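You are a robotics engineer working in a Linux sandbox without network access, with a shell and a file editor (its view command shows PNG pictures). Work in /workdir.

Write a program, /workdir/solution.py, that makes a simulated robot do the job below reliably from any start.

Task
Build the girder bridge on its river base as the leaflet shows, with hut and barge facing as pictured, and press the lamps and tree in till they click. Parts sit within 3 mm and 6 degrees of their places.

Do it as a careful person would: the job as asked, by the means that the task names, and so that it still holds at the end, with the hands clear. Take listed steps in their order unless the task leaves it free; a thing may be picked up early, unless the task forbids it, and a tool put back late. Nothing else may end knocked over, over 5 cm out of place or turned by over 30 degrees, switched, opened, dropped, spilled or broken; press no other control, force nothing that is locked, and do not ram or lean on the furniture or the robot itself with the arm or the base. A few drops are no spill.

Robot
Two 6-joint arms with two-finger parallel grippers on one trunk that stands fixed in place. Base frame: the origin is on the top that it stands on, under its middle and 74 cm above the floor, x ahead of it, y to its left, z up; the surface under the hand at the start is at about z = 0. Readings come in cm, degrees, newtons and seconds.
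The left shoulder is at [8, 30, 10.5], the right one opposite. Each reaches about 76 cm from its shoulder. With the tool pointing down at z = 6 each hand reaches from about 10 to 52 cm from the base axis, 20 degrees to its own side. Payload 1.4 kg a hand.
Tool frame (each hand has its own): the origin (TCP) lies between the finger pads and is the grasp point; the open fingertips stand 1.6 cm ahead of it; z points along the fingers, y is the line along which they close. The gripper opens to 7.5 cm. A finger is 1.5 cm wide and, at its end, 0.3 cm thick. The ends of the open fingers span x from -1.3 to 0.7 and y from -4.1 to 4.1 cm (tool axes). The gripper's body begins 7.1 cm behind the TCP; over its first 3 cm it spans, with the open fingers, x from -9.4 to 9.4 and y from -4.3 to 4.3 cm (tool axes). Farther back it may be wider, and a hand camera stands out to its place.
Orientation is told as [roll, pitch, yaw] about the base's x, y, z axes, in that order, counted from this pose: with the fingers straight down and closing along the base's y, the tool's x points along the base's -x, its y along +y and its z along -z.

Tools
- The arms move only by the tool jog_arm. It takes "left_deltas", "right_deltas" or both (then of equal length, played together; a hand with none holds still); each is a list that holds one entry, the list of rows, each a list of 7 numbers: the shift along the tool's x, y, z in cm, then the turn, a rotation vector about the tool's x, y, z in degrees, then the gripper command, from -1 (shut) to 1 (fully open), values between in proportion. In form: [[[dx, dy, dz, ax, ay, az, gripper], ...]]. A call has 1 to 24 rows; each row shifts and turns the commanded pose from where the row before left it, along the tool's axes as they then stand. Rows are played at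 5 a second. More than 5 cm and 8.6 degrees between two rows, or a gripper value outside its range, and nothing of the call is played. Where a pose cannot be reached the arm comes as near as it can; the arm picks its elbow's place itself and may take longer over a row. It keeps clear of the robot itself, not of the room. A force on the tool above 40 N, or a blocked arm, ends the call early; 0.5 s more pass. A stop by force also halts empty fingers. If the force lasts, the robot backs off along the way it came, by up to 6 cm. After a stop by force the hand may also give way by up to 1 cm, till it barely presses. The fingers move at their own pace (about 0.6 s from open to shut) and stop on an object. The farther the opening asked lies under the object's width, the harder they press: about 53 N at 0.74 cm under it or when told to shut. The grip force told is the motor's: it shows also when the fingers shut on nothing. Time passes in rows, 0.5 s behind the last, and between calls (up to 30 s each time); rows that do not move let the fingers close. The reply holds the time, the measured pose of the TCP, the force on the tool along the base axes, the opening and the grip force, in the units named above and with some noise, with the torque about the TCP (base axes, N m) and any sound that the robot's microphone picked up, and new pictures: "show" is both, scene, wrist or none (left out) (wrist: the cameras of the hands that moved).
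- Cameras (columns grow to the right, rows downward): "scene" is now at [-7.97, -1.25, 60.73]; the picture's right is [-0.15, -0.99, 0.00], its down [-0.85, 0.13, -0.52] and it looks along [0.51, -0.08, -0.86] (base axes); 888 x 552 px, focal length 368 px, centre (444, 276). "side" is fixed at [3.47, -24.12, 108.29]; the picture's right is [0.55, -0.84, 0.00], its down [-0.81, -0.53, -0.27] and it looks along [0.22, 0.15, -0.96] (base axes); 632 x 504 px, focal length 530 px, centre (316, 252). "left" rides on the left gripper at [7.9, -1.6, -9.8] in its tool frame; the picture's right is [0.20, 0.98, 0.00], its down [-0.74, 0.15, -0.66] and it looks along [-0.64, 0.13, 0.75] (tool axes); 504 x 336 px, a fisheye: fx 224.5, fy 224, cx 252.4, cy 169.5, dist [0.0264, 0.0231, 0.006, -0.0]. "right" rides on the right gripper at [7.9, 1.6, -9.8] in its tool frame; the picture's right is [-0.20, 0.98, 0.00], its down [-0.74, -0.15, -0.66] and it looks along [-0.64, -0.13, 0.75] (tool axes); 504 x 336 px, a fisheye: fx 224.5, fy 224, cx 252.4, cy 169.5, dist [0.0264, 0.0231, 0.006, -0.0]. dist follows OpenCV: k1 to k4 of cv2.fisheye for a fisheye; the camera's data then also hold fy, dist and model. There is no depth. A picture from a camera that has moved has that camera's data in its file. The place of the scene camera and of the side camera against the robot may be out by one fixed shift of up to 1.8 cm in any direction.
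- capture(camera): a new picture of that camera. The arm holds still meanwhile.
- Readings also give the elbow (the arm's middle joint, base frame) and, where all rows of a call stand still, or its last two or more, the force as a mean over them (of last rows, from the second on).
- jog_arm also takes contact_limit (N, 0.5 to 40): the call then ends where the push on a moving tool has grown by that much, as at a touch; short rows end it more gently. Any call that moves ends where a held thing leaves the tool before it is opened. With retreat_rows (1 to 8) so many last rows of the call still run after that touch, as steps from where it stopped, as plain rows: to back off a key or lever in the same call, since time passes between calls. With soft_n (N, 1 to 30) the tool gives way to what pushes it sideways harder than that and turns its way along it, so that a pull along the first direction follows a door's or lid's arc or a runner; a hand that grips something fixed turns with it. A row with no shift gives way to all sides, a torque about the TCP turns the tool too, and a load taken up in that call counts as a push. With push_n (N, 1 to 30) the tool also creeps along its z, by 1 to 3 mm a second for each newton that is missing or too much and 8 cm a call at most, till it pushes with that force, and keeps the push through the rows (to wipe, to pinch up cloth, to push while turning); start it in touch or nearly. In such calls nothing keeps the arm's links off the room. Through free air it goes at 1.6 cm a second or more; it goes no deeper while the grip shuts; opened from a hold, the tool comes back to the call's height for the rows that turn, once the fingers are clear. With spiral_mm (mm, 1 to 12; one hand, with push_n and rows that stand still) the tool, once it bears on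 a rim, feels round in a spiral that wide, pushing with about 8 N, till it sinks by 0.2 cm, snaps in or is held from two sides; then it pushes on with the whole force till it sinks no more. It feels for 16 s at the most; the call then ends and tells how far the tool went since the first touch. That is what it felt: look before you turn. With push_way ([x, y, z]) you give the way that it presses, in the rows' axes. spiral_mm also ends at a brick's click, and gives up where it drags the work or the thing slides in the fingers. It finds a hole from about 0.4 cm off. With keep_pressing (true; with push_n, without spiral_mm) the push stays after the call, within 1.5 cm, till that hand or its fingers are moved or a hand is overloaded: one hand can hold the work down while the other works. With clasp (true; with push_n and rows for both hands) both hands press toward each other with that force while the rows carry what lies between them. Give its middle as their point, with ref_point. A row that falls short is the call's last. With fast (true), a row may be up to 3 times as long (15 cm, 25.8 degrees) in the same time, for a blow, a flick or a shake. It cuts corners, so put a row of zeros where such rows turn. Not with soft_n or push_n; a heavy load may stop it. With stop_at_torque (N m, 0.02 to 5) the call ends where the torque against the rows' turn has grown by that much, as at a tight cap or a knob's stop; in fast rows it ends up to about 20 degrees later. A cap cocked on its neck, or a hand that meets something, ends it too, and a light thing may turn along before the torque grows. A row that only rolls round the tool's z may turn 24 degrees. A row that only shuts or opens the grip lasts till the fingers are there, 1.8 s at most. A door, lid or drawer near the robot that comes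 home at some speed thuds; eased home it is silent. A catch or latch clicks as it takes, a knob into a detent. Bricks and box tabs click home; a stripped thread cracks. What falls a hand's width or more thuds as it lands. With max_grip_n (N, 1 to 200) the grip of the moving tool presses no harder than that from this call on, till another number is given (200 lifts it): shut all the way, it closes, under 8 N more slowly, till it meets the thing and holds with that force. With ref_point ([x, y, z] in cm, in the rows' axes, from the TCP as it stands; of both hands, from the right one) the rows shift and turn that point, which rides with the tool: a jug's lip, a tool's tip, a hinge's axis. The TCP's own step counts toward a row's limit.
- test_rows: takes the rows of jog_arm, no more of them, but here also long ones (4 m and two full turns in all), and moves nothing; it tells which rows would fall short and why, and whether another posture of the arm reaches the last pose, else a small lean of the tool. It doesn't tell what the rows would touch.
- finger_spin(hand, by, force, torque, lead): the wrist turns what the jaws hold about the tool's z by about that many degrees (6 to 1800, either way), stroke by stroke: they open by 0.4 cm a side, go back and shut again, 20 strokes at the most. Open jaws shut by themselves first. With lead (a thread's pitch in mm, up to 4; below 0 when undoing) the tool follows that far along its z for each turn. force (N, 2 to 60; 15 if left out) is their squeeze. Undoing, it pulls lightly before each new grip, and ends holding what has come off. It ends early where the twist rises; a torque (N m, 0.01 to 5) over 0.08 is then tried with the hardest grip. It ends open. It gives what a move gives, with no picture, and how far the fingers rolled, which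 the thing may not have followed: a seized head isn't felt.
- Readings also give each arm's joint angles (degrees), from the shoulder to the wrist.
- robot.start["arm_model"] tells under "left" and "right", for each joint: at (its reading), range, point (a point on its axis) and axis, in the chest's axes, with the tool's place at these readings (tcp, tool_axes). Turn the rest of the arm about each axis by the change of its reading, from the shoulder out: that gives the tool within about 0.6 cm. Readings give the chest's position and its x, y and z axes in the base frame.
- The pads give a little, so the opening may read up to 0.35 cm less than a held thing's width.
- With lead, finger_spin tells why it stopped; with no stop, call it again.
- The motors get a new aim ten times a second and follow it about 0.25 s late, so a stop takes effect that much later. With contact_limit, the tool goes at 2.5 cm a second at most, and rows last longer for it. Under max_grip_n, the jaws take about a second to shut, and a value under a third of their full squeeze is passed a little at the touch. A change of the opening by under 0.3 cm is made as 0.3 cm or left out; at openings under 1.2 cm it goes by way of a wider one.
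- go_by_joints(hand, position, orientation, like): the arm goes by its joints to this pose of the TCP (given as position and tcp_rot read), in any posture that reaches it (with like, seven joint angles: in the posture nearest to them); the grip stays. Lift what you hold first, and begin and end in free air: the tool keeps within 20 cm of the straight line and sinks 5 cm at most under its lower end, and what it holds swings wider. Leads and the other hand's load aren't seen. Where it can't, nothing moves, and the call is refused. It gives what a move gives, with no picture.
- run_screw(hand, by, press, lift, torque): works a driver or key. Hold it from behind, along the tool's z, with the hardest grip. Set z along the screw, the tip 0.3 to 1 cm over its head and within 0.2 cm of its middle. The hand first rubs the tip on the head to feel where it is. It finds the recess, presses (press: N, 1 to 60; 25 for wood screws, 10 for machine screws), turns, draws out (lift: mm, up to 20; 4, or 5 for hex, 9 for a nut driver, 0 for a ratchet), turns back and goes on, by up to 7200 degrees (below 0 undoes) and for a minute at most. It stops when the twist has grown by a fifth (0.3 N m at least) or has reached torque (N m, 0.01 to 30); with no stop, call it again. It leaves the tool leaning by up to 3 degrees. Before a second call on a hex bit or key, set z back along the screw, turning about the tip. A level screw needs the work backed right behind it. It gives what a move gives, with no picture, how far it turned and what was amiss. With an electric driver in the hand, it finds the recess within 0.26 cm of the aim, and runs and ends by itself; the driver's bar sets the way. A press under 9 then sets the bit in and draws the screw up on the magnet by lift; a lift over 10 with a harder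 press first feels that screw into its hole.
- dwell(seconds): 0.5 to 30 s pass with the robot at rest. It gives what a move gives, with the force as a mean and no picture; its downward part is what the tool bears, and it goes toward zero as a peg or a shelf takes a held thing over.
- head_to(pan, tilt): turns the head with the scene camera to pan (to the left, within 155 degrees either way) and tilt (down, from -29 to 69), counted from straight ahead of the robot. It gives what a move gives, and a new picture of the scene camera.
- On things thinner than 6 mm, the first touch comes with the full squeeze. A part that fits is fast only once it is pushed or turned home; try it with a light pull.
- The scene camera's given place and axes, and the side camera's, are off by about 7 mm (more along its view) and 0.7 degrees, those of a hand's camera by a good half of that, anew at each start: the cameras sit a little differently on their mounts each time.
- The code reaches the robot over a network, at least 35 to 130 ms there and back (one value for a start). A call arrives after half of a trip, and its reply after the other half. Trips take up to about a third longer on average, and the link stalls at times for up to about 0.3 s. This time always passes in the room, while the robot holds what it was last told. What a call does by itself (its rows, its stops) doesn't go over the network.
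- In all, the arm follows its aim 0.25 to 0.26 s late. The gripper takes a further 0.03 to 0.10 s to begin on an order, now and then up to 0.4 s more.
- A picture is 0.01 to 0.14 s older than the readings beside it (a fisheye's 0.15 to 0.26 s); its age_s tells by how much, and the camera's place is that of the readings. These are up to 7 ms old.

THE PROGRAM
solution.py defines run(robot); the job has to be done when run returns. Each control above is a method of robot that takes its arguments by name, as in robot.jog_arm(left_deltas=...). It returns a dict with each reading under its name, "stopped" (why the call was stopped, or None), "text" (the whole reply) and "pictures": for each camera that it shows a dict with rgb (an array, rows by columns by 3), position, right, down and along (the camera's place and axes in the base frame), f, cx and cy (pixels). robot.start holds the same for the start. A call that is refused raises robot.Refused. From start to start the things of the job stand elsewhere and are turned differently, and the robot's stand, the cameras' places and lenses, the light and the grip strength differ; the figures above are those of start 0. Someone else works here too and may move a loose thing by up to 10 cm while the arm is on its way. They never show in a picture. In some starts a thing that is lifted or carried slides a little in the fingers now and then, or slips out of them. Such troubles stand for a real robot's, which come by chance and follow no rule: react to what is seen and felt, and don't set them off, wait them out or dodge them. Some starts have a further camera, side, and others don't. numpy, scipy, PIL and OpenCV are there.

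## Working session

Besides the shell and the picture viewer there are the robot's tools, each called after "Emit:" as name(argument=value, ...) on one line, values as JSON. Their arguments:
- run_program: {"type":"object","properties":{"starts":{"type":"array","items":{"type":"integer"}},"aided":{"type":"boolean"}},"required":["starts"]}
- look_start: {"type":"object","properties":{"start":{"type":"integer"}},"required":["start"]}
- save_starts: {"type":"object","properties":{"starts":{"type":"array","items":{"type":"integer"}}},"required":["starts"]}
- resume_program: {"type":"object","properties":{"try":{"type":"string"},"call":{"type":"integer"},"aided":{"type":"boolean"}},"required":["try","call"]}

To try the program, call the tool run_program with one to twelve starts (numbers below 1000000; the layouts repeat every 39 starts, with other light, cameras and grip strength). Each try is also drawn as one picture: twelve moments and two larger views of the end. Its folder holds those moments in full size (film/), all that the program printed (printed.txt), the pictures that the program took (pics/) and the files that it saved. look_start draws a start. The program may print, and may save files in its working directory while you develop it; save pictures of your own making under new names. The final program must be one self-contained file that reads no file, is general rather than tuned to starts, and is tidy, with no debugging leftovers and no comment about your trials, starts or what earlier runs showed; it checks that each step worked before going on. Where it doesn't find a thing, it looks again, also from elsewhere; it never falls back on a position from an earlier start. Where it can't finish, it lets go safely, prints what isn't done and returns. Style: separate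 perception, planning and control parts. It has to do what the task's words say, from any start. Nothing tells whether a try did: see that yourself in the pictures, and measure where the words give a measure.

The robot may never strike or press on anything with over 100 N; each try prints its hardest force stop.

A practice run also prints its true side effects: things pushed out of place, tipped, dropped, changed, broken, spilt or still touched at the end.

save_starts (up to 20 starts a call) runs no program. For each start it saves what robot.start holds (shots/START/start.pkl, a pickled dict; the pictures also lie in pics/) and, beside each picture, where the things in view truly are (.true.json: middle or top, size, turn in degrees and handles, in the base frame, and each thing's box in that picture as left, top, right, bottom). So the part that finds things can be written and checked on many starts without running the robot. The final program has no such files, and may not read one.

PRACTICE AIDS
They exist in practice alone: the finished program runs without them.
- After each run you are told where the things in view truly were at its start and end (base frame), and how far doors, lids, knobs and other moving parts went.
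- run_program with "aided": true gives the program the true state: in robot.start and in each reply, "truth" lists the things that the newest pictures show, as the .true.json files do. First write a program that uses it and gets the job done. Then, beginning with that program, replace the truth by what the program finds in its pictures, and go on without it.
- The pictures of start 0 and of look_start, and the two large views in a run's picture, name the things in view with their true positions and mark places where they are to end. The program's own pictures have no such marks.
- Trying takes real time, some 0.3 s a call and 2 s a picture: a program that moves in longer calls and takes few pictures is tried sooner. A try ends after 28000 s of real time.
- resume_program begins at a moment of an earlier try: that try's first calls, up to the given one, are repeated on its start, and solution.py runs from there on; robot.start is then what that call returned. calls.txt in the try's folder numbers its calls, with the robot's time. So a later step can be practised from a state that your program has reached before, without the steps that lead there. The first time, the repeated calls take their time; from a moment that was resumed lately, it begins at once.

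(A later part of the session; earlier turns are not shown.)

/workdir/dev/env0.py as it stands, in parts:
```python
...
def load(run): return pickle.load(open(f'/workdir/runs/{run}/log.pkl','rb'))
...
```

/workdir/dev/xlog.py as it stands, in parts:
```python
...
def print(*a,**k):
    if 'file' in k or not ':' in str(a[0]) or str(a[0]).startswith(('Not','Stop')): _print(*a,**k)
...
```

Emit:
run_program(starts=[274,310,311,312,313,314,315,316,317,318,319,320])

```text
start 274: the program ran to its end; ended at 1443 s after 744 calls; force stops 0; side effects: none; picture: runs/022_start274/film.png
truly, at the start (base frame, cm): stone abutment middle [28.8, -41.2, 4.4], turned -172.0 degrees; pier footing middle [47.7, -30.0, 2.2], turned 107.0 degrees; brick pier middle [42.0, -19.8, 3.8], turned -168.0 degrees; stone abutment middle [34.2, -31.5, 5.3], turned 167.0 degrees; pier footing middle [56.4, -34.9, 1.3], turned 85.0 degrees; brick pier middle [23.3, -28.4, 3.8], turned -4.0 degrees; track deck middle [26.7, 20.0, 1.6], turned -87.0 degrees; straight girder middle [25.7, 40.2, 2.5], turned -90.0 degrees; straight girder middle [37.1, 40.2, 2.5], turned -90.0 degrees; track deck middle [26.7, 5.0, 1.6], turned -90.0 degrees; bowed girder middle [29.5, 40.2, 3.1], turned -90.0 degrees; bowed girder middle [40.9, 40.2, 3.1], turned -90.0 degrees; track deck middle [23.4, -13.6, 1.6], turned -160.0 degrees; straight girder middle [33.3, 40.2, 2.5], turned -90.0 degrees; straight girder middle [44.7, 40.2, 2.5], turned -90.0 degrees; lineside hut middle [15.5, 13.0, 2.1], turned -161.0 degrees
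truly, at the end (base frame, cm): stone abutment middle [44.9, -12.3, 6.3], turned 90.0 degrees; pier footing middle [44.8, -0.5, 3.2], turned 90.0 degrees; brick pier middle [44.8, -0.5, 6.6], turned -90.0 degrees; stone abutment middle [44.8, 22.3, 6.3], turned -90.0 degrees; pier footing middle [44.8, 10.5, 3.2], turned 90.0 degrees; brick pier middle [44.8, 10.5, 6.6], turned 89.0 degrees; track deck middle [44.8, 4.9, 9.3], turned -90.0 degrees; straight girder middle [42.5, 16.1, 10.4], turned -90.0 degrees; straight girder middle [47.1, 16.0, 10.4], turned -90.0 degrees; track deck middle [44.8, 16.0, 9.3], turned 90.0 degrees; bowed girder middle [47.1, 4.9, 11.0], turned 90.0 degrees; bowed girder middle [42.4, 5.0, 11.0], turned 90.0 degrees; track deck middle [44.8, -6.1, 9.3], turned 90.0 degrees; straight girder middle [47.1, -6.1, 10.4], turned 90.0 degrees; straight girder middle [42.4, -6.2, 10.4], turned -90.0 degrees; lineside hut middle [37.5, 21.5, 4.0], turned -90.0 degrees
right abutment: the abutment has slid in the fingers
barge: the barge is not where it was
barge: the barge is not where it was
The bridge is built.

start 310: the program ran to its end; ended at 1413 s after 722 calls; force stops 0; side effects: none; picture: runs/022_start310/film.png
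truly, at the start (base frame, cm): stone abutment middle [35.4, -42.3, 5.3], turned 114.0 degrees; pier footing middle [44.7, -34.5, 2.2], turned -46.0 degrees; brick pier middle [26.3, -41.7, 3.8], turned -138.0 degrees; stone abutment middle [63.6, -35.1, 4.4], turned 78.0 degrees; pier footing middle [26.1, -23.7, 2.2], turned 49.0 degrees; brick pier middle [12.4, -21.8, 2.9], turned -10.0 degrees; track deck middle [17.4, 4.9, 1.2], turned 114.0 degrees; straight girder middle [25.7, 30.2, 2.5], turned -90.0 degrees; straight girder middle [37.1, 30.2, 2.5], turned -90.0 degrees; track deck middle [26.7, -5.0, 1.6], turned -90.0 degrees; bowed girder middle [29.5, 30.2, 3.1], turned -90.0 degrees; bowed girder middle [40.9, 30.2, 3.1], turned -90.0 degrees; track deck middle [9.7, -45.3, 0.7], turned 106.0 degrees; straight girder middle [33.3, 30.2, 2.5], turned -90.0 degrees; straight girder middle [44.7, 30.2, 2.5], turned -90.0 degrees; lineside hut middle [41.3, 19.4, 3.0], turned -176.0 degrees
truly, at the end (base frame, cm): stone abutment middle [44.9, 12.3, 6.3], turned -90.0 degrees; pier footing middle [44.9, -10.5, 3.2], turned 90.0 degrees; brick pier middle [44.9, 0.5, 6.6], turned -90.0 degrees; stone abutment middle [44.9, -22.3, 6.3], turned 90.0 degrees; pier footing middle [44.9, 0.5, 3.2], turned 90.0 degrees; brick pier middle [44.9, -10.5, 6.6], turned 90.0 degrees; track deck middle [44.9, 6.0, 9.3], turned 90.0 degrees; straight girder middle [47.2, 6.1, 10.4], turned -90.0 degrees; straight girder middle [47.3, -16.0, 10.4], turned -90.0 degrees; track deck middle [45.0, -16.0, 9.3], turned 90.0 degrees; bowed girder middle [42.5, -5.0, 11.0], turned 91.0 degrees; bowed girder middle [47.2, -5.0, 11.0], turned -90.0 degrees; track deck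 middle [44.9, -5.0, 9.3], turned 90.0 degrees; straight girder middle [42.6, -16.0, 10.4], turned 90.0 degrees; straight girder middle [42.5, 6.1, 10.4], turned -90.0 degrees; lineside hut middle [37.6, 11.4, 4.0], turned -91.0 degrees
right pier: the fingers have not closed well on the pier
right pier: the fingers have not closed well on the pier
The bridge is built.

start 311: the program ran to its end; ended at 1664 s after 890 calls; force stops 0; side effects: none; picture: runs/022_start311/film.png
truly, at the start (base frame, cm): stone abutment middle [17.2, -21.2, 4.4], turned 106.0 degrees; pier footing middle [27.4, -34.7, 2.2], turned 88.0 degrees; brick pier middle [32.6, -51.3, 2.9], turned 99.0 degrees; stone abutment middle [29.4, -24.3, 5.3], turned -103.0 degrees; pier footing middle [43.5, -49.6, 1.8], turned -130.0 degrees; brick pier middle [11.1, -48.4, 2.9], turned 43.0 degrees; track deck middle [18.0, 13.7, 1.2], turned -115.0 degrees; straight girder middle [25.7, 30.2, 2.5], turned -90.0 degrees; straight girder middle [37.1, 30.2, 2.5], turned -90.0 degrees; track deck middle [26.6, -6.9, 1.6], turned -116.0 degrees; bowed girder middle [29.5, 30.2, 3.1], turned -90.0 degrees; bowed girder middle [40.9, 30.2, 3.1], turned -90.0 degrees; track deck middle [54.1, -34.5, 1.3], turned -116.0 degrees; straight girder middle [33.3, 30.2, 2.5], turned -90.0 degrees; straight girder middle [44.7, 30.2, 2.5], turned -90.0 degrees; lineside hut middle [41.9, 20.4, 3.0], turned -87.0 degrees
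truly, at the end (base frame, cm): stone abutment middle [45.0, -22.3, 6.3], turned 90.0 degrees; pier footing middle [44.9, -10.5, 3.2], turned -90.0 degrees; brick pier middle [44.9, 0.5, 6.6], turned 90.0 degrees; stone abutment middle [44.8, 12.3, 6.3], turned -90.0 degrees; pier footing middle [44.9, 0.5, 3.2], turned -90.0 degrees; brick pier middle [45.0, -10.6, 6.6], turned 90.0 degrees; track deck middle [44.9, 6.0, 9.3], turned -89.0 degrees; straight girder middle [47.2, 6.1, 10.4], turned -89.0 degrees; straight girder middle [42.5, 6.0, 10.4], turned 91.0 degrees; track deck middle [45.0, -16.1, 9.3], turned 90.0 degrees; bowed girder middle [42.6, -5.0, 11.0], turned -89.0 degrees; bowed girder middle [47.3, -5.0, 11.0], turned -90.0 degrees; track deck middle [45.0, -5.0, 9.3], turned -89.0 degrees; straight girder middle [42.7, -16.1, 10.4], turned -90.0 degrees; straight girder middle [47.3, -16.1, 10.4], turned -90.0 degrees; lineside hut middle [37.6, 11.5, 4.0], turned -90.0 degrees
front right straight girder: the straight girder does not go in
The bridge is built.

start 312: the program ran to its end; ended at 2385 s after 938 calls; force stops 0; side effects: none; picture: runs/022_start312/film.png
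truly, at the start (base frame, cm): stone abutment middle [47.6, -32.6, 5.3], turned 50.0 degrees; pier footing middle [34.0, -34.6, 2.2], turned -43.0 degrees; brick pier middle [51.4, -43.9, 3.8], turned 148.0 degrees; stone abutment middle [17.7, -46.6, 4.8], turned 140.0 degrees; pier footing middle [30.4, -42.9, 2.2], turned -171.0 degrees; brick pier middle [9.3, -21.1, 3.3], turned -78.0 degrees; track deck middle [11.9, 10.5, 0.7], turned 97.0 degrees; straight girder middle [25.7, 30.2, 2.5], turned -90.0 degrees; straight girder middle [37.1, 30.2, 2.5], turned -90.0 degrees; track deck middle [27.1, -3.7, 1.6], turned -109.0 degrees; bowed girder middle [29.5, 30.2, 3.1], turned -90.0 degrees; bowed girder middle [40.9, 30.2, 3.1], turned -90.0 degrees; track deck middle [19.8, -23.1, 1.4], turned -178.0 degrees; straight girder middle [33.3, 30.2, 2.5], turned -90.0 degrees; straight girder middle [44.7, 30.2, 2.5], turned -90.0 degrees; lineside hut middle [57.8, 32.2, 2.1], turned -62.0 degrees
truly, at the end (base frame, cm): stone abutment middle [44.9, -22.3, 6.3], turned 90.0 degrees; pier footing middle [44.9, -10.5, 3.2], turned 90.0 degrees; brick pier middle [44.8, 0.6, 6.6], turned 90.0 degrees; stone abutment middle [44.8, 12.3, 6.3], turned -90.0 degrees; pier footing middle [44.8, 0.5, 3.2], turned -90.0 degrees; brick pier middle [9.4, -20.9, 3.3], turned -76.0 degrees; track deck middle [44.8, 6.0, 9.3], turned -90.0 degrees; straight girder middle [42.5, 6.0, 10.4], turned -90.0 degrees; straight girder middle [47.2, 6.0, 10.4], turned 90.0 degrees; track deck middle [27.1, -3.7, 1.6], turned -109.0 degrees; bowed girder middle [29.5, 30.2, 3.1], turned -90.0 degrees; bowed girder middle [40.9, 30.2, 3.1], turned -90.0 degrees; track deck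 middle [19.7, -23.1, 1.4], turned -178.0 degrees; straight girder middle [33.3, 30.2, 2.5], turned -90.0 degrees; straight girder middle [44.7, 30.2, 2.5], turned -90.0 degrees; lineside hut middle [37.5, 11.5, 4.0], turned -90.0 degrees
left footing: there is no free way
left abutment: a pose is out of reach
right pier: the pier does not come up
right pier: the part is not to be found
right pier: the pier does not come up
right pier: out of reach
right pier: the pier does not come up
right pier: the part is not to be found
Not done: right pier, middle deck, right deck, rear right straight girder, front right straight girder, rear middle bowed girder, front middle bowed girder

start 313: the program ran to its end; ended at 1449 s after 756 calls; force stops 0; side effects: none; picture: runs/022_start313/film.png
truly, at the start (base frame, cm): stone abutment middle [28.8, -41.2, 4.4], turned -172.0 degrees; pier footing middle [47.7, -30.0, 2.2], turned 107.0 degrees; brick pier middle [42.0, -19.8, 3.8], turned -168.0 degrees; stone abutment middle [34.2, -31.5, 5.3], turned 167.0 degrees; pier footing middle [56.4, -34.9, 1.3], turned 85.0 degrees; brick pier middle [23.3, -28.4, 3.8], turned -4.0 degrees; track deck middle [26.7, 20.0, 1.6], turned -87.0 degrees; straight girder middle [25.7, 40.2, 2.5], turned -90.0 degrees; straight girder middle [37.1, 40.2, 2.5], turned -90.0 degrees; track deck middle [26.7, 5.0, 1.6], turned -90.0 degrees; bowed girder middle [29.5, 40.2, 3.1], turned -90.0 degrees; bowed girder middle [40.9, 40.2, 3.1], turned -90.0 degrees; track deck middle [23.4, -13.6, 1.6], turned -160.0 degrees; straight girder middle [33.3, 40.2, 2.5], turned -90.0 degrees; straight girder middle [44.7, 40.2, 2.5], turned -90.0 degrees; lineside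 hut middle [15.5, 13.0, 2.1], turned -161.0 degrees
truly, at the end (base frame, cm): stone abutment middle [44.9, -12.3, 6.3], turned 90.0 degrees; pier footing middle [44.8, 10.5, 3.2], turned -90.0 degrees; brick pier middle [44.8, -0.5, 6.6], turned 91.0 degrees; stone abutment middle [44.9, 22.3, 6.3], turned -90.0 degrees; pier footing middle [44.9, -0.5, 3.2], turned 91.0 degrees; brick pier middle [44.8, 10.5, 6.6], turned 90.0 degrees; track deck middle [44.8, 5.0, 9.3], turned -90.0 degrees; straight girder middle [47.2, -6.1, 10.4], turned 90.0 degrees; straight girder middle [42.5, 15.9, 10.4], turned -91.0 degrees; track deck middle [44.8, 15.9, 9.3], turned 90.0 degrees; bowed girder middle [47.1, 5.0, 11.0], turned -90.0 degrees; bowed girder middle [42.4, 5.0, 11.0], turned 90.0 degrees; track deck middle [44.8, -6.1, 9.3], turned 90.0 degrees; straight girder middle [47.2, 16.0, 10.4], turned -90.0 degrees; straight girder middle [42.5, -6.1, 10.4], turned -90.0 degrees; lineside hut middle [37.5, 21.5, 4.0], turned -90.0 degrees
left footing: a pose is out of reach
The bridge is built.

start 314: the program ran to its end; ended at 1506 s after 763 calls; force stops 0; side effects: none; picture: runs/022_start314/film.png
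truly, at the start (base frame, cm): stone abutment middle [41.5, 9.1, 5.3], turned 20.0 degrees; pier footing middle [22.4, -11.5, 1.3], turned 57.0 degrees; brick pier middle [15.1, 10.1, 2.9], turned 176.0 degrees; stone abutment middle [42.2, -10.5, 4.8], turned -168.0 degrees; pier footing middle [25.0, 8.0, 2.2], turned -13.0 degrees; brick pier middle [19.0, -2.2, 3.4], turned 79.0 degrees; track deck middle [5.3, 55.9, 0.7], turned 115.0 degrees; straight girder middle [25.7, 70.2, 2.5], turned -90.0 degrees; straight girder middle [37.1, 70.2, 2.5], turned -90.0 degrees; track deck middle [18.4, 50.2, 1.3], turned 165.0 degrees; bowed girder middle [29.5, 70.2, 3.1], turned -90.0 degrees; bowed girder middle [40.9, 70.2, 3.1], turned -90.0 degrees; track deck middle [23.9, 19.3, 1.6], turned 26.0 degrees; straight girder middle [33.3, 70.2, 2.5], turned -90.0 degrees; straight girder middle [44.7, 70.2, 2.5], turned -90.0 degrees; lineside hut middle [15.2, 41.0, 2.1], turned 140.0 degrees
truly, at the end (base frame, cm): stone abutment middle [44.8, 17.7, 6.3], turned 90.0 degrees; pier footing middle [44.8, 40.5, 3.2], turned -90.0 degrees; brick pier middle [44.8, 40.6, 6.6], turned -90.0 degrees; stone abutment middle [44.8, 52.3, 6.3], turned -90.0 degrees; pier footing middle [44.8, 29.5, 3.2], turned 90.0 degrees; brick pier middle [44.8, 29.5, 6.6], turned 90.0 degrees; track deck middle [44.8, 24.0, 9.3], turned 90.0 degrees; straight girder middle [47.2, 46.1, 10.4], turned 90.0 degrees; straight girder middle [47.1, 23.9, 10.4], turned 90.0 degrees; track deck middle [44.8, 46.1, 9.3], turned 90.0 degrees; bowed girder middle [47.1, 35.1, 11.0], turned -90.0 degrees; bowed girder middle [42.4, 35.1, 11.0], turned -90.0 degrees; track deck middle [44.8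, 35.1, 9.3], turned -90.0 degrees; straight girder middle [42.5, 46.1, 10.4], turned -90.0 degrees; straight girder middle [42.4, 23.9, 10.4], turned 90.0 degrees; lineside hut middle [37.6, 51.5, 4.0], turned -90.0 degrees
left footing: the footing has left the fingers
right abutment: the hand has met something
right abutment: the abutment is not clearly seen in the hand
right abutment: there is no room to put the abutment down
The bridge is built.

start 315: the program ran to its end; ended at 1346 s after 695 calls; force stops 0; side effects: none; picture: runs/022_start315/film.png
truly, at the start (base frame, cm): stone abutment middle [39.1, -2.3, 5.3], turned 108.0 degrees; pier footing middle [23.8, 4.0, 2.2], turned 18.0 degrees; brick pier middle [49.1, 0.6, 3.3], turned -104.0 degrees; stone abutment middle [34.6, -15.1, 4.4], turned 89.0 degrees; pier footing middle [25.2, -15.1, 1.3], turned -72.0 degrees; brick pier middle [16.8, -7.9, 3.8], turned 140.0 degrees; track deck middle [7.1, 47.3, 0.7], turned -5.0 degrees; straight girder middle [20.7, 65.2, 2.5], turned -90.0 degrees; straight girder middle [32.1, 65.2, 2.5], turned -90.0 degrees; track deck middle [20.9, 31.1, 1.6], turned -54.0 degrees; bowed girder middle [24.5, 65.2, 3.1], turned -90.0 degrees; bowed girder middle [35.9, 65.2, 3.1], turned -90.0 degrees; track deck middle [14.5, 8.1, 1.3], turned 78.0 degrees; straight girder middle [28.3, 65.2, 2.5], turned -90.0 degrees; straight girder middle [39.7, 65.2, 2.5], turned -90.0 degrees; lineside hut middle [37.2, 53.0, 3.0], turned -14.0 degrees
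truly, at the end (base frame, cm): stone abutment middle [39.8, 47.4, 6.3], turned -90.0 degrees; pier footing middle [39.8, 35.6, 3.2], turned 90.0 degrees; brick pier middle [39.8, 24.6, 6.6], turned -90.0 degrees; stone abutment middle [39.8, 12.8, 6.3], turned 90.0 degrees; pier footing middle [39.8, 24.6, 3.2], turned 90.0 degrees; brick pier middle [39.8, 35.6, 6.6], turned -90.0 degrees; track deck middle [39.8, 19.1, 9.3], turned 90.0 degrees; straight girder middle [42.2, 41.0, 10.4], turned 90.0 degrees; straight girder middle [42.2, 19.1, 10.4], turned -90.0 degrees; track deck middle [39.8, 41.1, 9.3], turned -90.0 degrees; bowed girder middle [42.2, 30.2, 11.0], turned 90.0 degrees; bowed girder middle [37.5, 30.1, 11.0], turned -90.0 degrees; track deck middle [39.8, 30.1, 9.3], turned 90.0 degrees; straight girder middle [37.5, 41.1, 10.4], turned 90.0 degrees; straight girder middle [37.5, 19.1, 10.4], turned 91.0 degrees; lineside hut middle [32.5, 46.6, 4.0], turned -90.0 degrees
right footing: the footing has slid in the fingers
The bridge is built.

start 316: the program ran to its end; ended at 1516 s after 740 calls; force stops 0; side effects: none; picture: runs/022_start316/film.png
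truly, at the start (base frame, cm): stone abutment middle [20.2, -55.2, 4.8], turned 136.0 degrees; pier footing middle [29.7, -37.6, 2.2], turned -149.0 degrees; stone abutment middle [48.8, -49.9, 5.3], turned -117.0 degrees; pier footing middle [34.0, -56.3, 1.3], turned 65.0 degrees; brick pier middle [51.9, -40.5, 3.8], turned 175.0 degrees; track deck middle [26.7, 5.0, 1.6], turned -87.0 degrees; straight girder middle [25.7, 25.2, 2.5], turned -90.0 degrees; straight girder middle [37.1, 25.2, 2.5], turned -90.0 degrees; track deck middle [24.1, -6.0, 1.6], turned 167.0 degrees; bowed girder middle [29.5, 25.2, 3.1], turned -90.0 degrees; bowed girder middle [40.9, 25.2, 3.1], turned -90.0 degrees; track deck middle [26.8, -28.3, 1.6], turned 162.0 degrees; straight girder middle [33.3, 25.2, 2.5], turned -90.0 degrees; straight girder middle [44.7, 25.2, 2.5], turned -90.0 degrees; lineside hut middle [10.5, -2.1, 2.1], turned -100.0 degrees; coal barge middle [50.7, 29.5, 2.4], turned -177.0 degrees
truly, at the end (base frame, cm): stone abutment middle [44.8, 7.3, 6.3], turned -90.0 degrees; pier footing middle [44.8, -15.5, 3.2], turned -90.0 degrees; brick pier middle [44.8, -15.5, 6.6], turned -90.0 degrees; stone abutment middle [44.8, -27.3, 6.3], turned 90.0 degrees; pier footing middle [44.9, -4.5, 3.2], turned 90.0 degrees; brick pier middle [44.9, -4.5, 6.6], turned -90.0 degrees; track deck middle [44.8, -21.0, 9.3], turned 90.0 degrees; straight girder middle [47.2, 1.1, 10.4], turned -89.0 degrees; straight girder middle [47.2, -21.0, 10.4], turned -90.0 degrees; track deck middle [44.9, -10.1, 9.3], turned -91.0 degrees; bowed girder middle [47.2, -10.1, 11.0], turned -91.0 degrees; bowed girder middle [42.5, -10.1, 11.0], turned -91.0 degrees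; track deck middle [44.9, 1.0, 9.3], turned -89.0 degrees; straight girder middle [42.6, 0.9, 10.4], turned 91.0 degrees; straight girder middle [42.5, -21.0, 10.4], turned -90.0 degrees; lineside hut middle [37.6, 6.5, 4.0], turned -89.0 degrees
The bridge is built.

start 317: the program ran to its end; ended at 1518 s after 763 calls; force stops 0; side effects: none; picture: runs/022_start317/film.png
truly, at the start (base frame, cm): stone abutment middle [51.4, -1.5, 5.3], turned -81.0 degrees; pier footing middle [36.5, -0.1, 2.2], turned 64.0 degrees; brick pier middle [17.4, -19.4, 1.2], turned -10.0 degrees; stone abutment middle [33.5, -11.5, 5.3], turned -122.0 degrees; pier footing middle [44.6, -20.4, 1.3], turned 47.0 degrees; brick pier middle [48.0, -10.5, 3.8], turned -111.0 degrees; track deck middle [7.1, 51.2, 0.7], turned 99.0 degrees; straight girder middle [25.7, 60.2, 2.5], turned -90.0 degrees; straight girder middle [37.1, 60.2, 2.5], turned -90.0 degrees; track deck middle [24.9, 40.6, 1.6], turned 33.0 degrees; bowed girder middle [29.5, 60.2, 3.1], turned -90.0 degrees; bowed girder middle [40.9, 60.2, 3.1], turned -90.0 degrees; track deck middle [21.7, -5.0, 1.6], turned 168.0 degrees; straight girder middle [33.3, 60.2, 2.5], turned -90.0 degrees; straight girder middle [44.7, 60.2, 2.5], turned -90.0 degrees; lineside hut middle [27.9, 28.3, 3.0], turned 103.0 degrees
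truly, at the end (base frame, cm): stone abutment middle [44.9, 7.8, 6.3], turned 90.0 degrees; pier footing middle [44.9, 30.6, 3.2], turned 90.0 degrees; brick pier middle [44.9, 19.6, 6.6], turned -90.0 degrees; stone abutment middle [44.8, 42.4, 6.3], turned -90.0 degrees; pier footing middle [44.9, 19.5, 3.2], turned 90.0 degrees; brick pier middle [44.9, 30.6, 6.6], turned -90.0 degrees; track deck middle [44.9, 36.1, 9.3], turned -90.0 degrees; straight girder middle [47.2, 36.1, 10.4], turned 90.0 degrees; straight girder middle [42.5, 36.1, 10.4], turned 90.0 degrees; track deck middle [44.9, 14.0, 9.3], turned 90.0 degrees; bowed girder middle [47.3, 25.0, 11.0], turned -90.0 degrees; bowed girder middle [42.6, 25.1, 11.0], turned 90.0 degrees; track deck middle [44.9, 25.1, 9.3], turned -90.0 degrees; straight girder middle [47.3, 14.0, 10.4], turned -90.0 degrees; straight girder middle [42.6, 14.0, 10.4], turned 90.0 degrees; lineside hut middle [37.6, 41.6, 4.0], turned -90.0 degrees
right abutment: the abutment is not clearly seen in the hand
right abutment: the abutment is not clearly seen in the hand
left pier: the pier has slid in the fingers
The bridge is built.

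start 318: the program ran to its end; ended at 1442 s after 777 calls; force stops 0; side effects: none; picture: runs/022_start318/film.png
truly, at the start (base frame, cm): stone abutment middle [56.4, -42.4, 4.4], turned 9.0 degrees; pier footing middle [28.3, -12.8, 2.2], turned 93.0 degrees; brick pier middle [51.3, -34.2, 3.8], turned -40.0 degrees; stone abutment middle [31.4, -45.6, 4.7], turned 128.0 degrees; pier footing middle [21.3, -31.6, 2.2], turned -85.0 degrees; brick pier middle [43.8, -32.1, 3.8], turned 124.0 degrees; track deck middle [24.0, 12.8, 1.6], turned 110.0 degrees; straight girder middle [25.7, 35.2, 2.5], turned -90.0 degrees; straight girder middle [37.1, 35.2, 2.5], turned -90.0 degrees; track deck middle [26.7, 0.0, 1.6], turned -90.0 degrees; bowed girder middle [29.5, 35.2, 3.1], turned -90.0 degrees; bowed girder middle [40.9, 35.2, 3.1], turned -90.0 degrees; track deck middle [23.7, -19.9, 1.6], turned 173.0 degrees; straight girder middle [33.3, 35.2, 2.5], turned -90.0 degrees; straight girder middle [44.7, 35.2, 2.5], turned -90.0 degrees; lineside hut middle [17.4, 27.0, 1.3], turned -67.0 degrees
truly, at the end (base frame, cm): stone abutment middle [44.9, -17.3, 6.3], turned 90.0 degrees; pier footing middle [44.9, 5.5, 3.2], turned 90.0 degrees; brick pier middle [44.9, -5.5, 6.6], turned -90.0 degrees; stone abutment middle [44.8, 17.3, 6.3], turned -90.0 degrees; pier footing middle [44.9, -5.5, 3.2], turned 90.0 degrees; brick pier middle [45.0, 5.5, 6.6], turned 90.0 degrees; track deck middle [44.9, 11.1, 9.3], turned -89.0 degrees; straight girder middle [47.3, 11.1, 10.4], turned -89.0 degrees; straight girder middle [47.3, -10.9, 10.4], turned 90.0 degrees; track deck middle [44.9, -11.0, 9.3], turned 90.0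 degrees; bowed girder middle [42.6, 0.1, 11.0], turned -90.0 degrees; bowed girder middle [47.3, -0.1, 11.0], turned -91.0 degrees; track deck middle [44.9, 0.0, 9.3], turned -91.0 degrees; straight girder middle [42.6, 11.0, 10.4], turned -89.0 degrees; straight girder middle [42.5, -10.9, 10.4], turned -90.0 degrees; lineside hut middle [37.5, 16.5, 4.0], turned -90.0 degrees
rear middle bowed girder: the bowed girder is not where it was
hut: the hut has slid in the fingers
The bridge is built.

start 319: the program ran to its end; ended at 1582 s after 793 calls; force stops 0; side effects: none; picture: runs/022_start319/film.png
truly, at the start (base frame, cm): stone abutment middle [45.7, -25.2, 5.3], turned 85.0 degrees; pier footing middle [37.7, -30.2, 2.2], turned -33.0 degrees; brick pier middle [16.5, -10.3, 2.9], turned -153.0 degrees; stone abutment middle [54.9, -33.7, 4.9], turned -59.0 degrees; pier footing middle [33.8, -38.9, 1.9], turned 30.0 degrees; brick pier middle [14.5, -37.9, 2.9], turned 66.0 degrees; track deck middle [19.2, 28.9, 1.2], turned -93.0 degrees; straight girder middle [25.7, 40.2, 2.5], turned -90.0 degrees; straight girder middle [37.1, 40.2, 2.5], turned -90.0 degrees; track deck middle [24.6, 8.7, 1.6], turned 12.0 degrees; bowed girder middle [29.5, 40.2, 3.1], turned -90.0 degrees; bowed girder middle [40.9, 40.2, 3.1], turned -90.0 degrees; track deck middle [19.9, -21.5, 1.4], turned -5.0 degrees; straight girder middle [33.3, 40.2, 2.5], turned -90.0 degrees; straight girder middle [44.7, 40.2, 2.5], turned -90.0 degrees; lineside hut middle [61.6, 32.0, 2.1], turned -137.0 degrees
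truly, at the end (base frame, cm): stone abutment middle [44.8, 22.3, 6.3], turned -90.0 degrees; pier footing middle [44.9, -0.5, 3.2], turned -90.0 degrees; brick pier middle [44.8, 10.5, 6.6], turned -90.0 degrees; stone abutment middle [44.9, -12.2, 6.3], turned 90.0 degrees; pier footing middle [44.9, 10.5, 3.2], turned 90.0 degrees; brick pier middle [44.9, -0.5, 6.6], turned 90.0 degrees; track deck middle [44.9, -6.0, 9.3], turned 90.0 degrees; straight girder middle [47.2, 16.0, 10.4], turned -90.0 degrees; straight girder middle [47.2, -6.0, 10.4], turned 90.0 degrees; track deck middle [44.8, 16.0, 9.3], turned 90.0 degrees; bowed girder middle [42.5, 4.9, 11.0], turned 90.0 degrees; bowed girder middle [47.2, 5.0, 11.0], turned -89.0 degrees; track deck middle [44.8, 5.0, 9.3], turned 90.0 degrees; straight girder middle [42.5, 16.1, 10.4], turned -90.0 degrees; straight girder middle [42.6, -6.0, 10.4], turned -90.0 degrees; lineside hut middle [37.5, 21.5, 4.0], turned -90.0 degrees
middle deck: the hand has met something
middle deck: the deck has slid in the fingers
right deck: the hand has met something
The bridge is built.

start 320: the program ran to its end; ended at 1384 s after 695 calls; force stops 0; side effects: none; picture: runs/022_start320/film.png
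truly, at the start (base frame, cm): stone abutment middle [18.2, -19.2, 4.8], turned 101.0 degrees; pier footing middle [62.3, -14.2, 1.3], turned 170.0 degrees; brick pier middle [27.1, -31.7, 2.9], turned -75.0 degrees; stone abutment middle [28.0, 5.2, 5.3], turned 73.0 degrees; pier footing middle [45.3, -16.1, 2.2], turned 104.0 degrees; brick pier middle [29.9, -5.4, 3.8], turned 26.0 degrees; track deck middle [18.0, 37.7, 1.2], turned 173.0 degrees; straight girder middle [25.7, 50.2, 2.5], turned -90.0 degrees; straight girder middle [37.1, 50.2, 2.5], turned -90.0 degrees; track deck middle [11.2, 15.5, 0.7], turned -114.0 degrees; bowed girder middle [29.5, 50.2, 3.1], turned -90.0 degrees; bowed girder middle [40.9, 50.2, 3.1], turned -90.0 degrees; track deck middle [13.3, -0.9, 0.7], turned -101.0 degrees; straight girder middle [33.3, 50.2, 2.5], turned -90.0 degrees; straight girder middle [44.7, 50.2, 2.5], turned -90.0 degrees; lineside hut middle [43.5, 65.4, 2.1], turned 8.0 degrees
truly, at the end (base frame, cm): stone abutment middle [44.8, -2.3, 6.3], turned 90.0 degrees; pier footing middle [44.8, 9.5, 3.2], turned -90.0 degrees; brick pier middle [44.8, 9.5, 6.6], turned 90.0 degrees; stone abutment middle [44.9, 32.3, 6.3], turned -90.0 degrees; pier footing middle [44.8, 20.5, 3.2], turned 90.0 degrees; brick pier middle [44.8, 20.5, 6.6], turned 90.0 degrees; track deck middle [44.8, 4.0, 9.3], turned 90.0 degrees; straight girder middle [47.2, 26.0, 10.4], turned -90.0 degrees; straight girder middle [42.4, 4.0, 10.4], turned 90.0 degrees; track deck middle [44.8, 26.0, 9.3], turned 90.0 degrees; bowed girder middle [47.1, 14.9, 11.0], turned -90.0 degrees; bowed girder middle [42.5, 15.0, 11.0], turned -90.0 degrees; track deck middle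 [44.8, 15.0, 9.3], turned 90.0 degrees; straight girder middle [47.1, 4.0, 10.4], turned -89.0 degrees; straight girder middle [42.5, 26.0, 10.4], turned -90.0 degrees; lineside hut middle [37.6, 31.5, 4.0], turned -90.0 degrees
right deck: a pose is out of reach
The bridge is built.
```

```bash
cd /workdir; cat dev/endm.py; python dev/endm.py 022; ls runs/022_start311 runs/022_start311/film; cat dev/ends.py; cat dev/xstuck.py
```

```text
import sys,glob,cv2,numpy as np,re
run=sys.argv[1]; ims=[]
for d in sorted(glob.glob(f'/workdir/runs/{run}_start*')):
    if len(sys.argv)>2 and d.split('start')[1] not in sys.argv[2:]: continue
    ps=sorted([p for p in glob.glob(d+'/pics/*.png') if 'left' in p or 'right' in p],key=lambda p:int(re.findall(r'(\d+)_[a-z]+\.png',p)[0]))
    im=cv2.imread(ps[-1])[20:290,70:434]
    im=(255*(im/255)**0.7).astype(np.uint8); im=cv2.resize(im,None,fx=1.35,fy=1.35,interpolation=cv2.INTER_CUBIC)
    cv2.putText(im,d.split('start')[1],(5,20),0,0.7,(0,0,255),2); ims.append(im)
while len(ims)%3: ims.append(ims[0]*0)
cv2.imwrite('/workdir/v/a.png',np.vstack([np.hstack(ims[i:i+3]) for i in range(0,len(ims),3)]))
runs/022_start311:
calls.txt
film
film.png
pics
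printed.txt
solution.py

runs/022_start311/film:
00_0s.png
01_52s.png
02_154s.png
03_247s.png
04_368s.png
05_516s.png
06_690s.png
07_844s.png
08_1029s.png
09_1245s.png
10_1483s.png
11_1664s.png
"""crops of the base in the last film frames: ends.py RUN"""
from rl import *
import json,os
ims=[]
for d in sorted(glob.glob('/workdir/runs/%s_start*'%sys.argv[1])):
    f=sorted(glob.glob(d+'/film/*'));print(d[-3:],[os.path.basename(x) for x in f][-3:],cv2.imread(f[-1]).shape);break
def run(robot):
    np.set_printoptions(precision=2,suppress=True,linewidth=200,legacy='1.25')
    b=Builder(robot);rig,w=b.rig,b.world;b.surveyor.get_bearings();rig.make_way(None)
    def add(k,c,yaw):
        P=w.stand@shift(*c)@turn(2,yaw*DEG)@shift(*-k.shape.centre);p=Part(k,P);p.sure=True;w.parts.append(p);return p
    T=[t for t in robot.start['truth'] if t['name']=='brick pier' and t['centre'][0]<12][0];print(T)
    add(DECK,(19.8,-23.1,1.4),-178);add(DECK,(11.9,10.5,.7),0);add(ABUTMENT,(17.7,-46.6,4.8),0)
    p=add(PIER,T['centre'],T['yaw']);p.pose[:2,3]=(-32.5,-15.9);p.slack=.3;w.wary=False
    for _ in range(4):
        st=b.fresh_grip(p)
        try: b.handler.take(p,st,lifting=False);break
        except Setback as e: print('setback',e);p.slack=.3
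    a=st.arm;t0=a.tool;print(a.hand,st.width,a.tool)
    def rep(n,pic=True):
        tr=robot.capture(camera='side').get('truth',[]) if pic else []
        print(n,'t',rig.reply['time_s'],'d',(a.tool-t0)[:3,3]*10,'rot',untwist(a.tool@inverse(t0))[3:]/DEG,'F',rig.force(a).round(),'M',rig.reply[a.hand+'_moment'],a.gap,[(t['centre'],t['yaw'],t['tilt']) for t in tr if t['name']=='brick pier' and t['centre'][0]<25],rig.reply['stopped'])
    rep('held')
    try:
        for way in ((0,0,1),(0,1,0.3),(1,0,0.3)):
            rig.play(a,still=20,push_n=22,push_way=(unit(way)@a.tool[:3,:3]).tolist(),keep_pressing=True);rep(way,False)
            for _ in range(3): rig.read(robot.dwell(seconds=15));rep(' dwell',False)
            rig.ease(a);rep('eased')
            if distance(a.tool[:3,3],t0[:3,3])>2: return
        for ax,deg in ((2,5),(2,-10),(2,5),(0,-5),(0,10),(0,-5)):
            c=apply(a.tool,FINGERTIP);rig.slide(a,shift(*c)@turn(ax,deg*DEG)@shift(*-c)@a.tool,still=8);rep((ax,deg))
    except Setback as e: print('setback',e)
    rig.grip(a,st.gap);rep('open')
```

View /workdir/v/a.png

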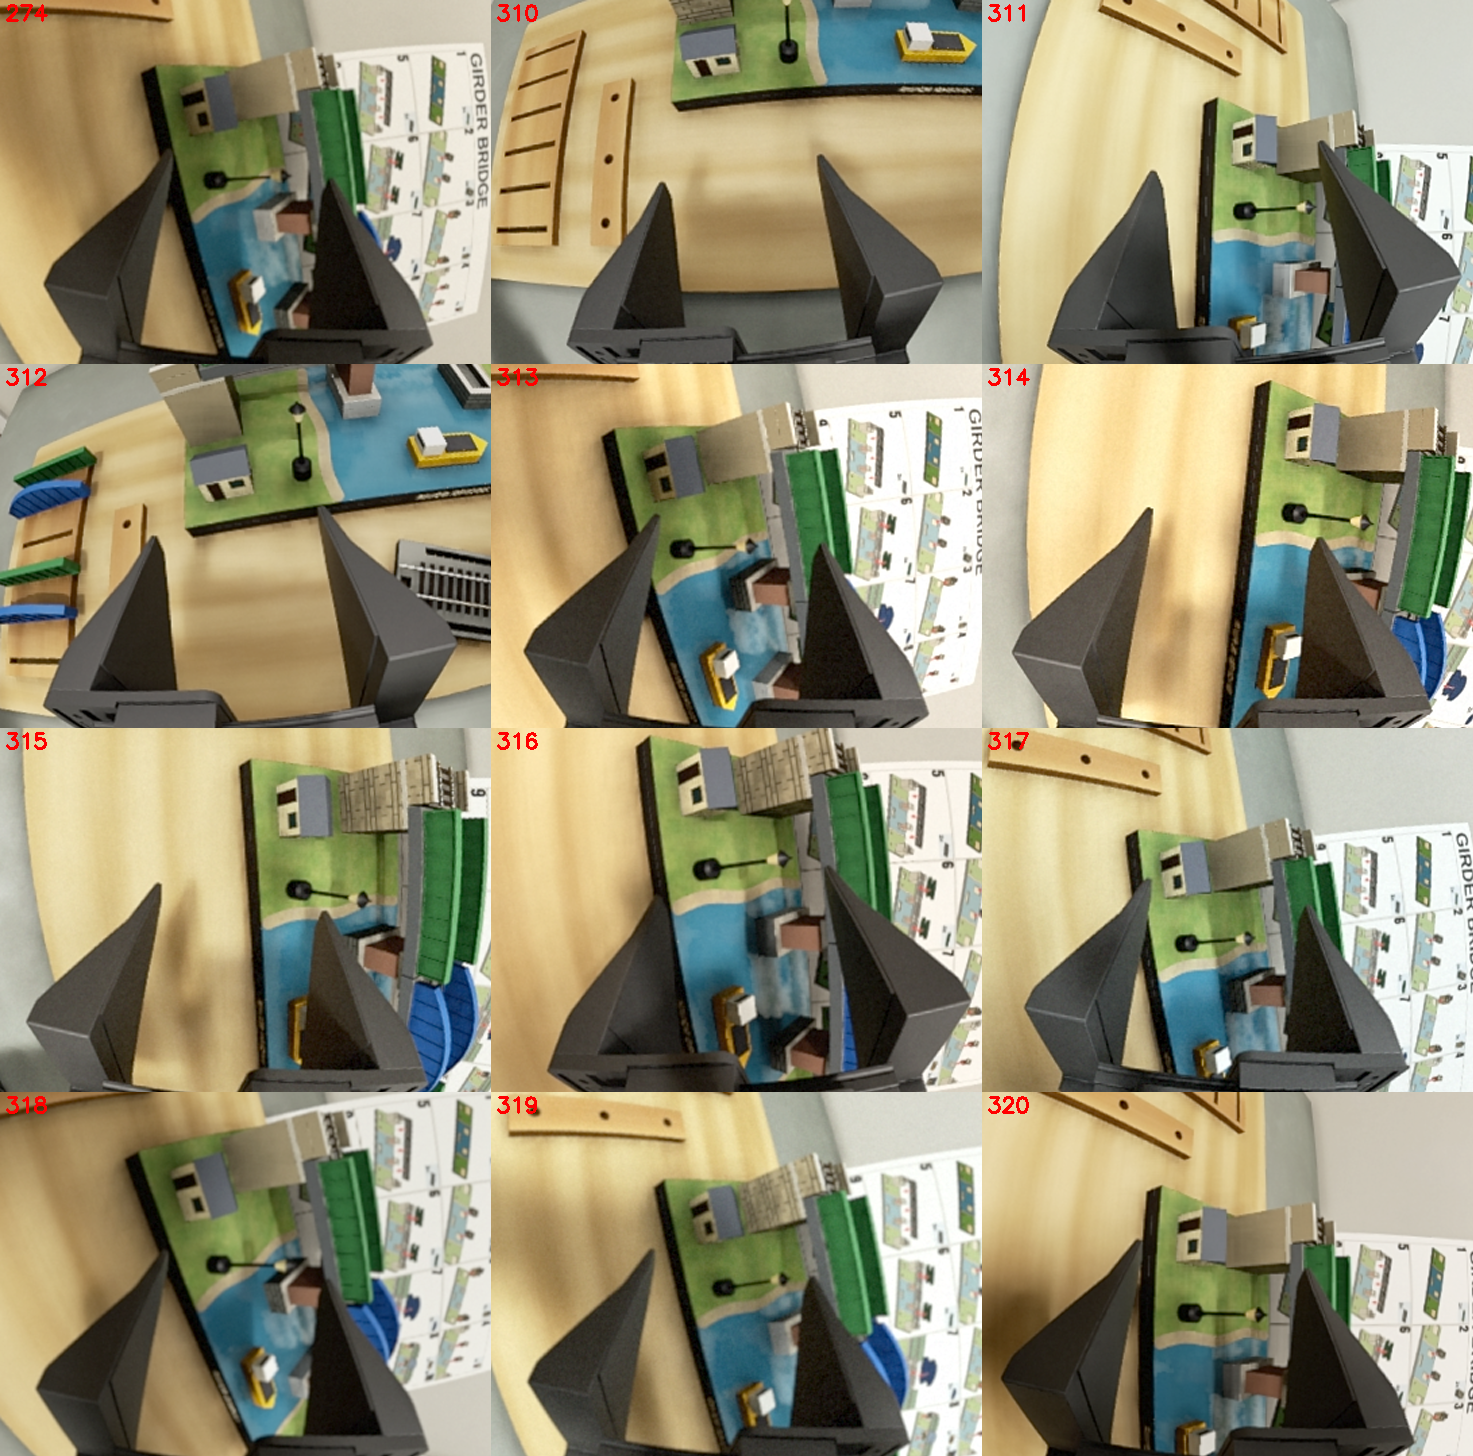

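View /workdir/runs/022_start314/film.png

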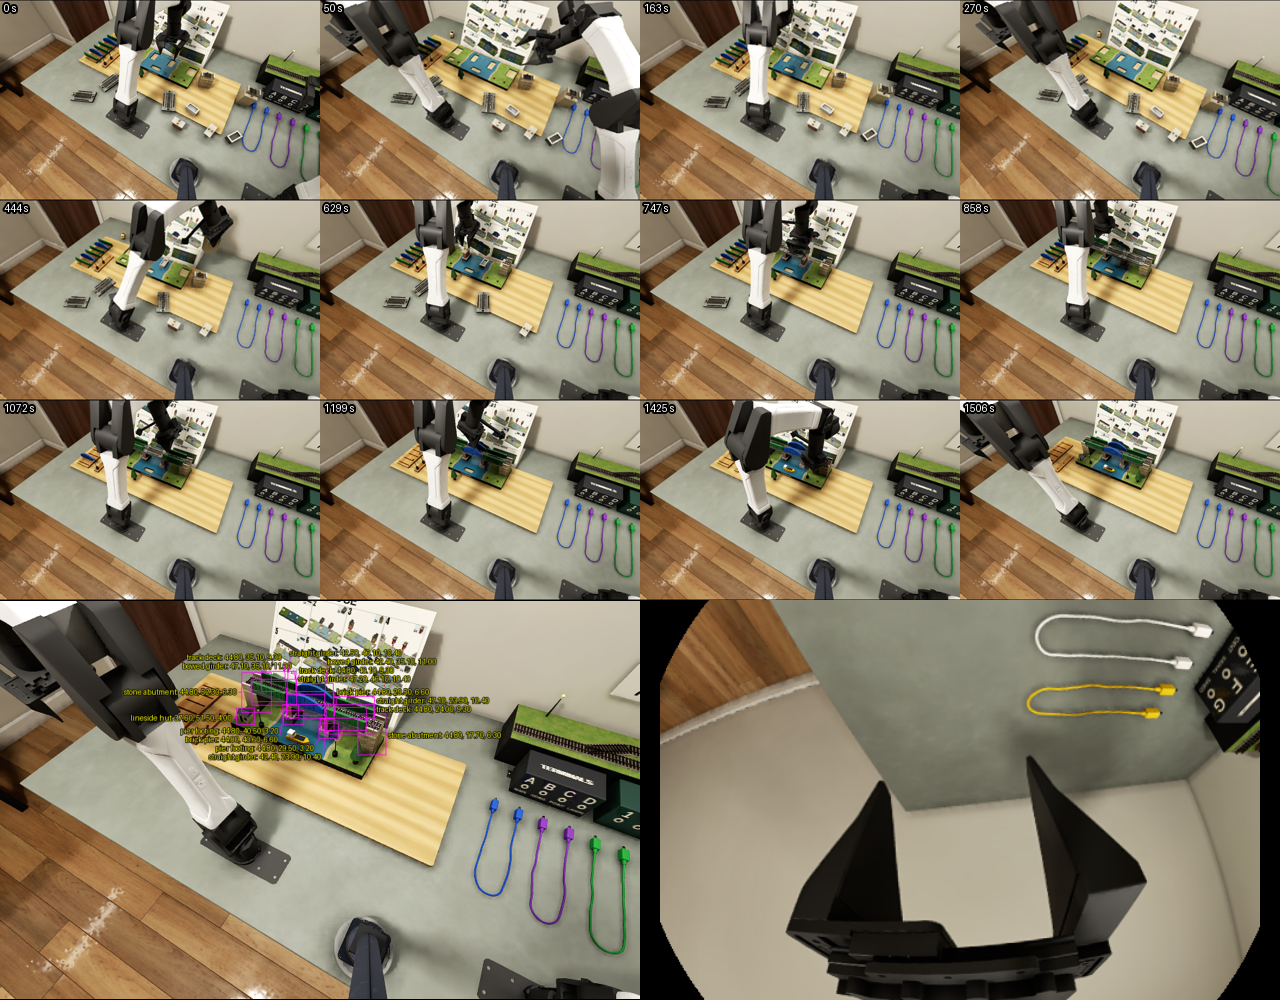

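```bash
cd /workdir; head -c 600 runs/022_start311/calls.txt; echo; for d in runs/022_start*; do echo $d $(grep -ci click $d/calls.txt) thud $(grep -ci thud $d/calls.txt) left $(grep -ci "left the" $d/calls.txt); done; grep -i -h "click\|thud\|stopp" runs/022_start314/calls.txt | cut -c1-250 | head; sed -n '/def read/,/def /p;/def press/,/^    def [a-oq-z]/p' src/h_rig.py; python - <<'E'
import cv2,glob
print(cv2.imread(sorted(glob.glob('/workdir/runs/022_start311/film/*'))[-1]).shape)
E
ls runs/022_start311/pics | tail -30
```

```text
1 2.6 s jog_arm
2 7.5 s jog_arm
3 10.1 s jog_arm
4 15.0 s jog_arm
5 16.2 s head_to
6 22.4 s jog_arm
7 22.6 s capture
8 26.5 s jog_arm
9 26.6 s capture
10 32.4 s jog_arm
11 34.1 s jog_arm
12 37.7 s jog_arm
13 37.9 s capture
14 43.9 s jog_arm
15 47.0 s jog_arm
16 51.6 s jog_arm
17 51.8 s capture
18 55.7 s jog_arm
19 55.8 s capture
20 61.9 s jog_arm
21 63.0 s jog_arm
22 66.5 s jog_arm
23 66.6 s capture
24 72.4 s jog_arm
25 74.7 s jog_arm
26 75.9 s head_to
27 97.9 s jog_arm
28 98.1 s capture
29 107.3 s jog_arm
30 110.4 s jog_arm
31 110.5 s capture
32 114.4 s jog_arm
33 118.1 s jog_arm
34 118.2 s c
runs/022_start274 0 thud 0 left 0
runs/022_start310 0 thud 0 left 0
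runs/022_start311 0 thud 0 left 0
runs/022_start312 0 thud 0 left 0
runs/022_start313 0 thud 0 left 0
runs/022_start314 0 thud 0 left 0
runs/022_start315 0 thud 0 left 0
runs/022_start316 0 thud 0 left 0
runs/022_start317 0 thud 0 left 0
runs/022_start318 0 thud 0 left 0
runs/022_start319 0 thud 0 left 0
runs/022_start320 0 thud 0 left 0
    def read(self, reply):
        self.reply = self.listen(reply)
        for arm in self.world.arms:
            arm.joints, arm.gap = arm.told_joints(told_tool(reply, arm.hand)), reply[f"{arm.hand}_finger_gap"]
            if arm.load:
                arm.load.pose = arm.tool @ arm.hold

    def listen(self, reply):
    def press(self, arm):
        """Presses the load down harder and harder, until it clicks or the push goes astray, and eases off again."""
        for newtons in (15, 22, 29):
            self.play(arm, still=10, push_n=newtons, push_way=(-arm.tool[2, :3]).tolist())
            if self.clicked or np.linalg.norm(self.force(arm)[:2]) > 9:
                break
        self.ease(arm, UP)

    def ease(self, arm, axes=1):
(400, 640, 3)
889_left.json
889_left.png
890_scene.json
890_scene.png
897_right.json
897_right.png
899_right.json
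899_right.png
901_right.json
901_right.png
907_right.json
907_right.png
908_scene.json
908_scene.png
911_right.json
911_right.png
913_right.json
913_right.png
915_right.json
915_right.png
920_right.json
920_right.png
924_right.json
924_right.png
927_right.json
927_right.png
929_right.json
929_right.png
932_right.json
932_right.png
```

```bash
cd /workdir; grep -n -A8 "def listen" src/h_rig.py; grep -n "clicked" src/*.py; python - <<'E'
import cv2,glob,re,json,numpy as np
Y={274:5,310:-5,311:-5,312:-5,313:5,314:35,315:30,316:-10,317:25,318:0,319:5,320:15}
ims=[]
for s,y in Y.items():
    d=f'/workdir/runs/022_start{s}'
    ps=sorted(glob.glob(d+'/pics/*_scene.png'),key=lambda p:int(re.findall(r'(\d+)_[a-z]+\.png',p)[0]))
    al=sorted(glob.glob(d+'/pics/*.png'),key=lambda p:int(re.findall(r'(\d+)_[a-z]+\.png',p)[0]))
    x=39.8 if s==315 else 44.8
    # best of the last wrist pictures for the right lamp and the tree
    P=np.array([x-7,y-14,4.]);best=None
    for p in [q for q in al if 'left' in q or 'right' in q][-7:]:
        c=json.load(open(p[:-4]+'.json'));R=np.array([c['right'],c['down'],c['along']]);v=R@(P-c['position']);r=np.hypot(*v[:2]);th=np.arctan2(r,v[2])
        u=np.array([c['cx'],c['cy']])+c['f']*th*v[:2]/r
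        k=np.linalg.norm(u-(250,110))+3*np.linalg.norm(v)
        if best is None or k<best[0]: best=k,p,u
    _,p,u=best;im=cv2.getRectSubPix(cv2.imread(p),(240,180),(float(np.clip(u[0],120,384)),float(np.clip(u[1],90,246))))
    im=(255*(im/255)**0.7).astype(np.uint8);im=cv2.resize(im,None,fx=2,fy=2,interpolation=cv2.INTER_CUBIC)
    cv2.putText(im,f'{s} {p.split("/")[-1]}',(5,20),0,0.6,(0,0,255),2);ims.append(im)
cv2.imwrite('/workdir/v/b.png',np.vstack([np.hstack(ims[i:i+3]) for i in range(0,12,3)]))
E
```

```text
39:    def listen(self, reply):
40-        for sound in re.findall("snap|click|pop", " ".join(re.findall("heard:.*", reply.get("text", "")))):
41-            self.clicked = sound != "pop"
42-        return reply
43-
44-    def force(self, arm):
45-        """The force on the tool, in the kit's axes."""
46-        force = self.reply.get(f"{arm.hand}_mean force", self.reply[f"{arm.hand}_ft_force"])
47-        return arm.stand[:3, :3] @ force
src/h_rig.py:29:        self.openings, self.clicked = dict.fromkeys(self.world.arms, WIDEST), False
src/h_rig.py:41:            self.clicked = sound != "pop"
src/h_rig.py:104:            if self.clicked or np.linalg.norm(self.force(arm)[:2]) > 9:
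src/j_hand.py:24:        self.rig.clicked = False
src/j_hand.py:93:        if not (self.rig.clicked or is_in()):
src/j_hand.py:99:        return self.rig.clicked or is_in()
src/k_build.py:128:        """Checks that a part that has been let go rests where it should. Lamps and tree must also have clicked."""
src/k_build.py:129:        if seat and (self.rig.clicked if part.kind.round else self.surveyor.inspect(part, seat, view)):
```

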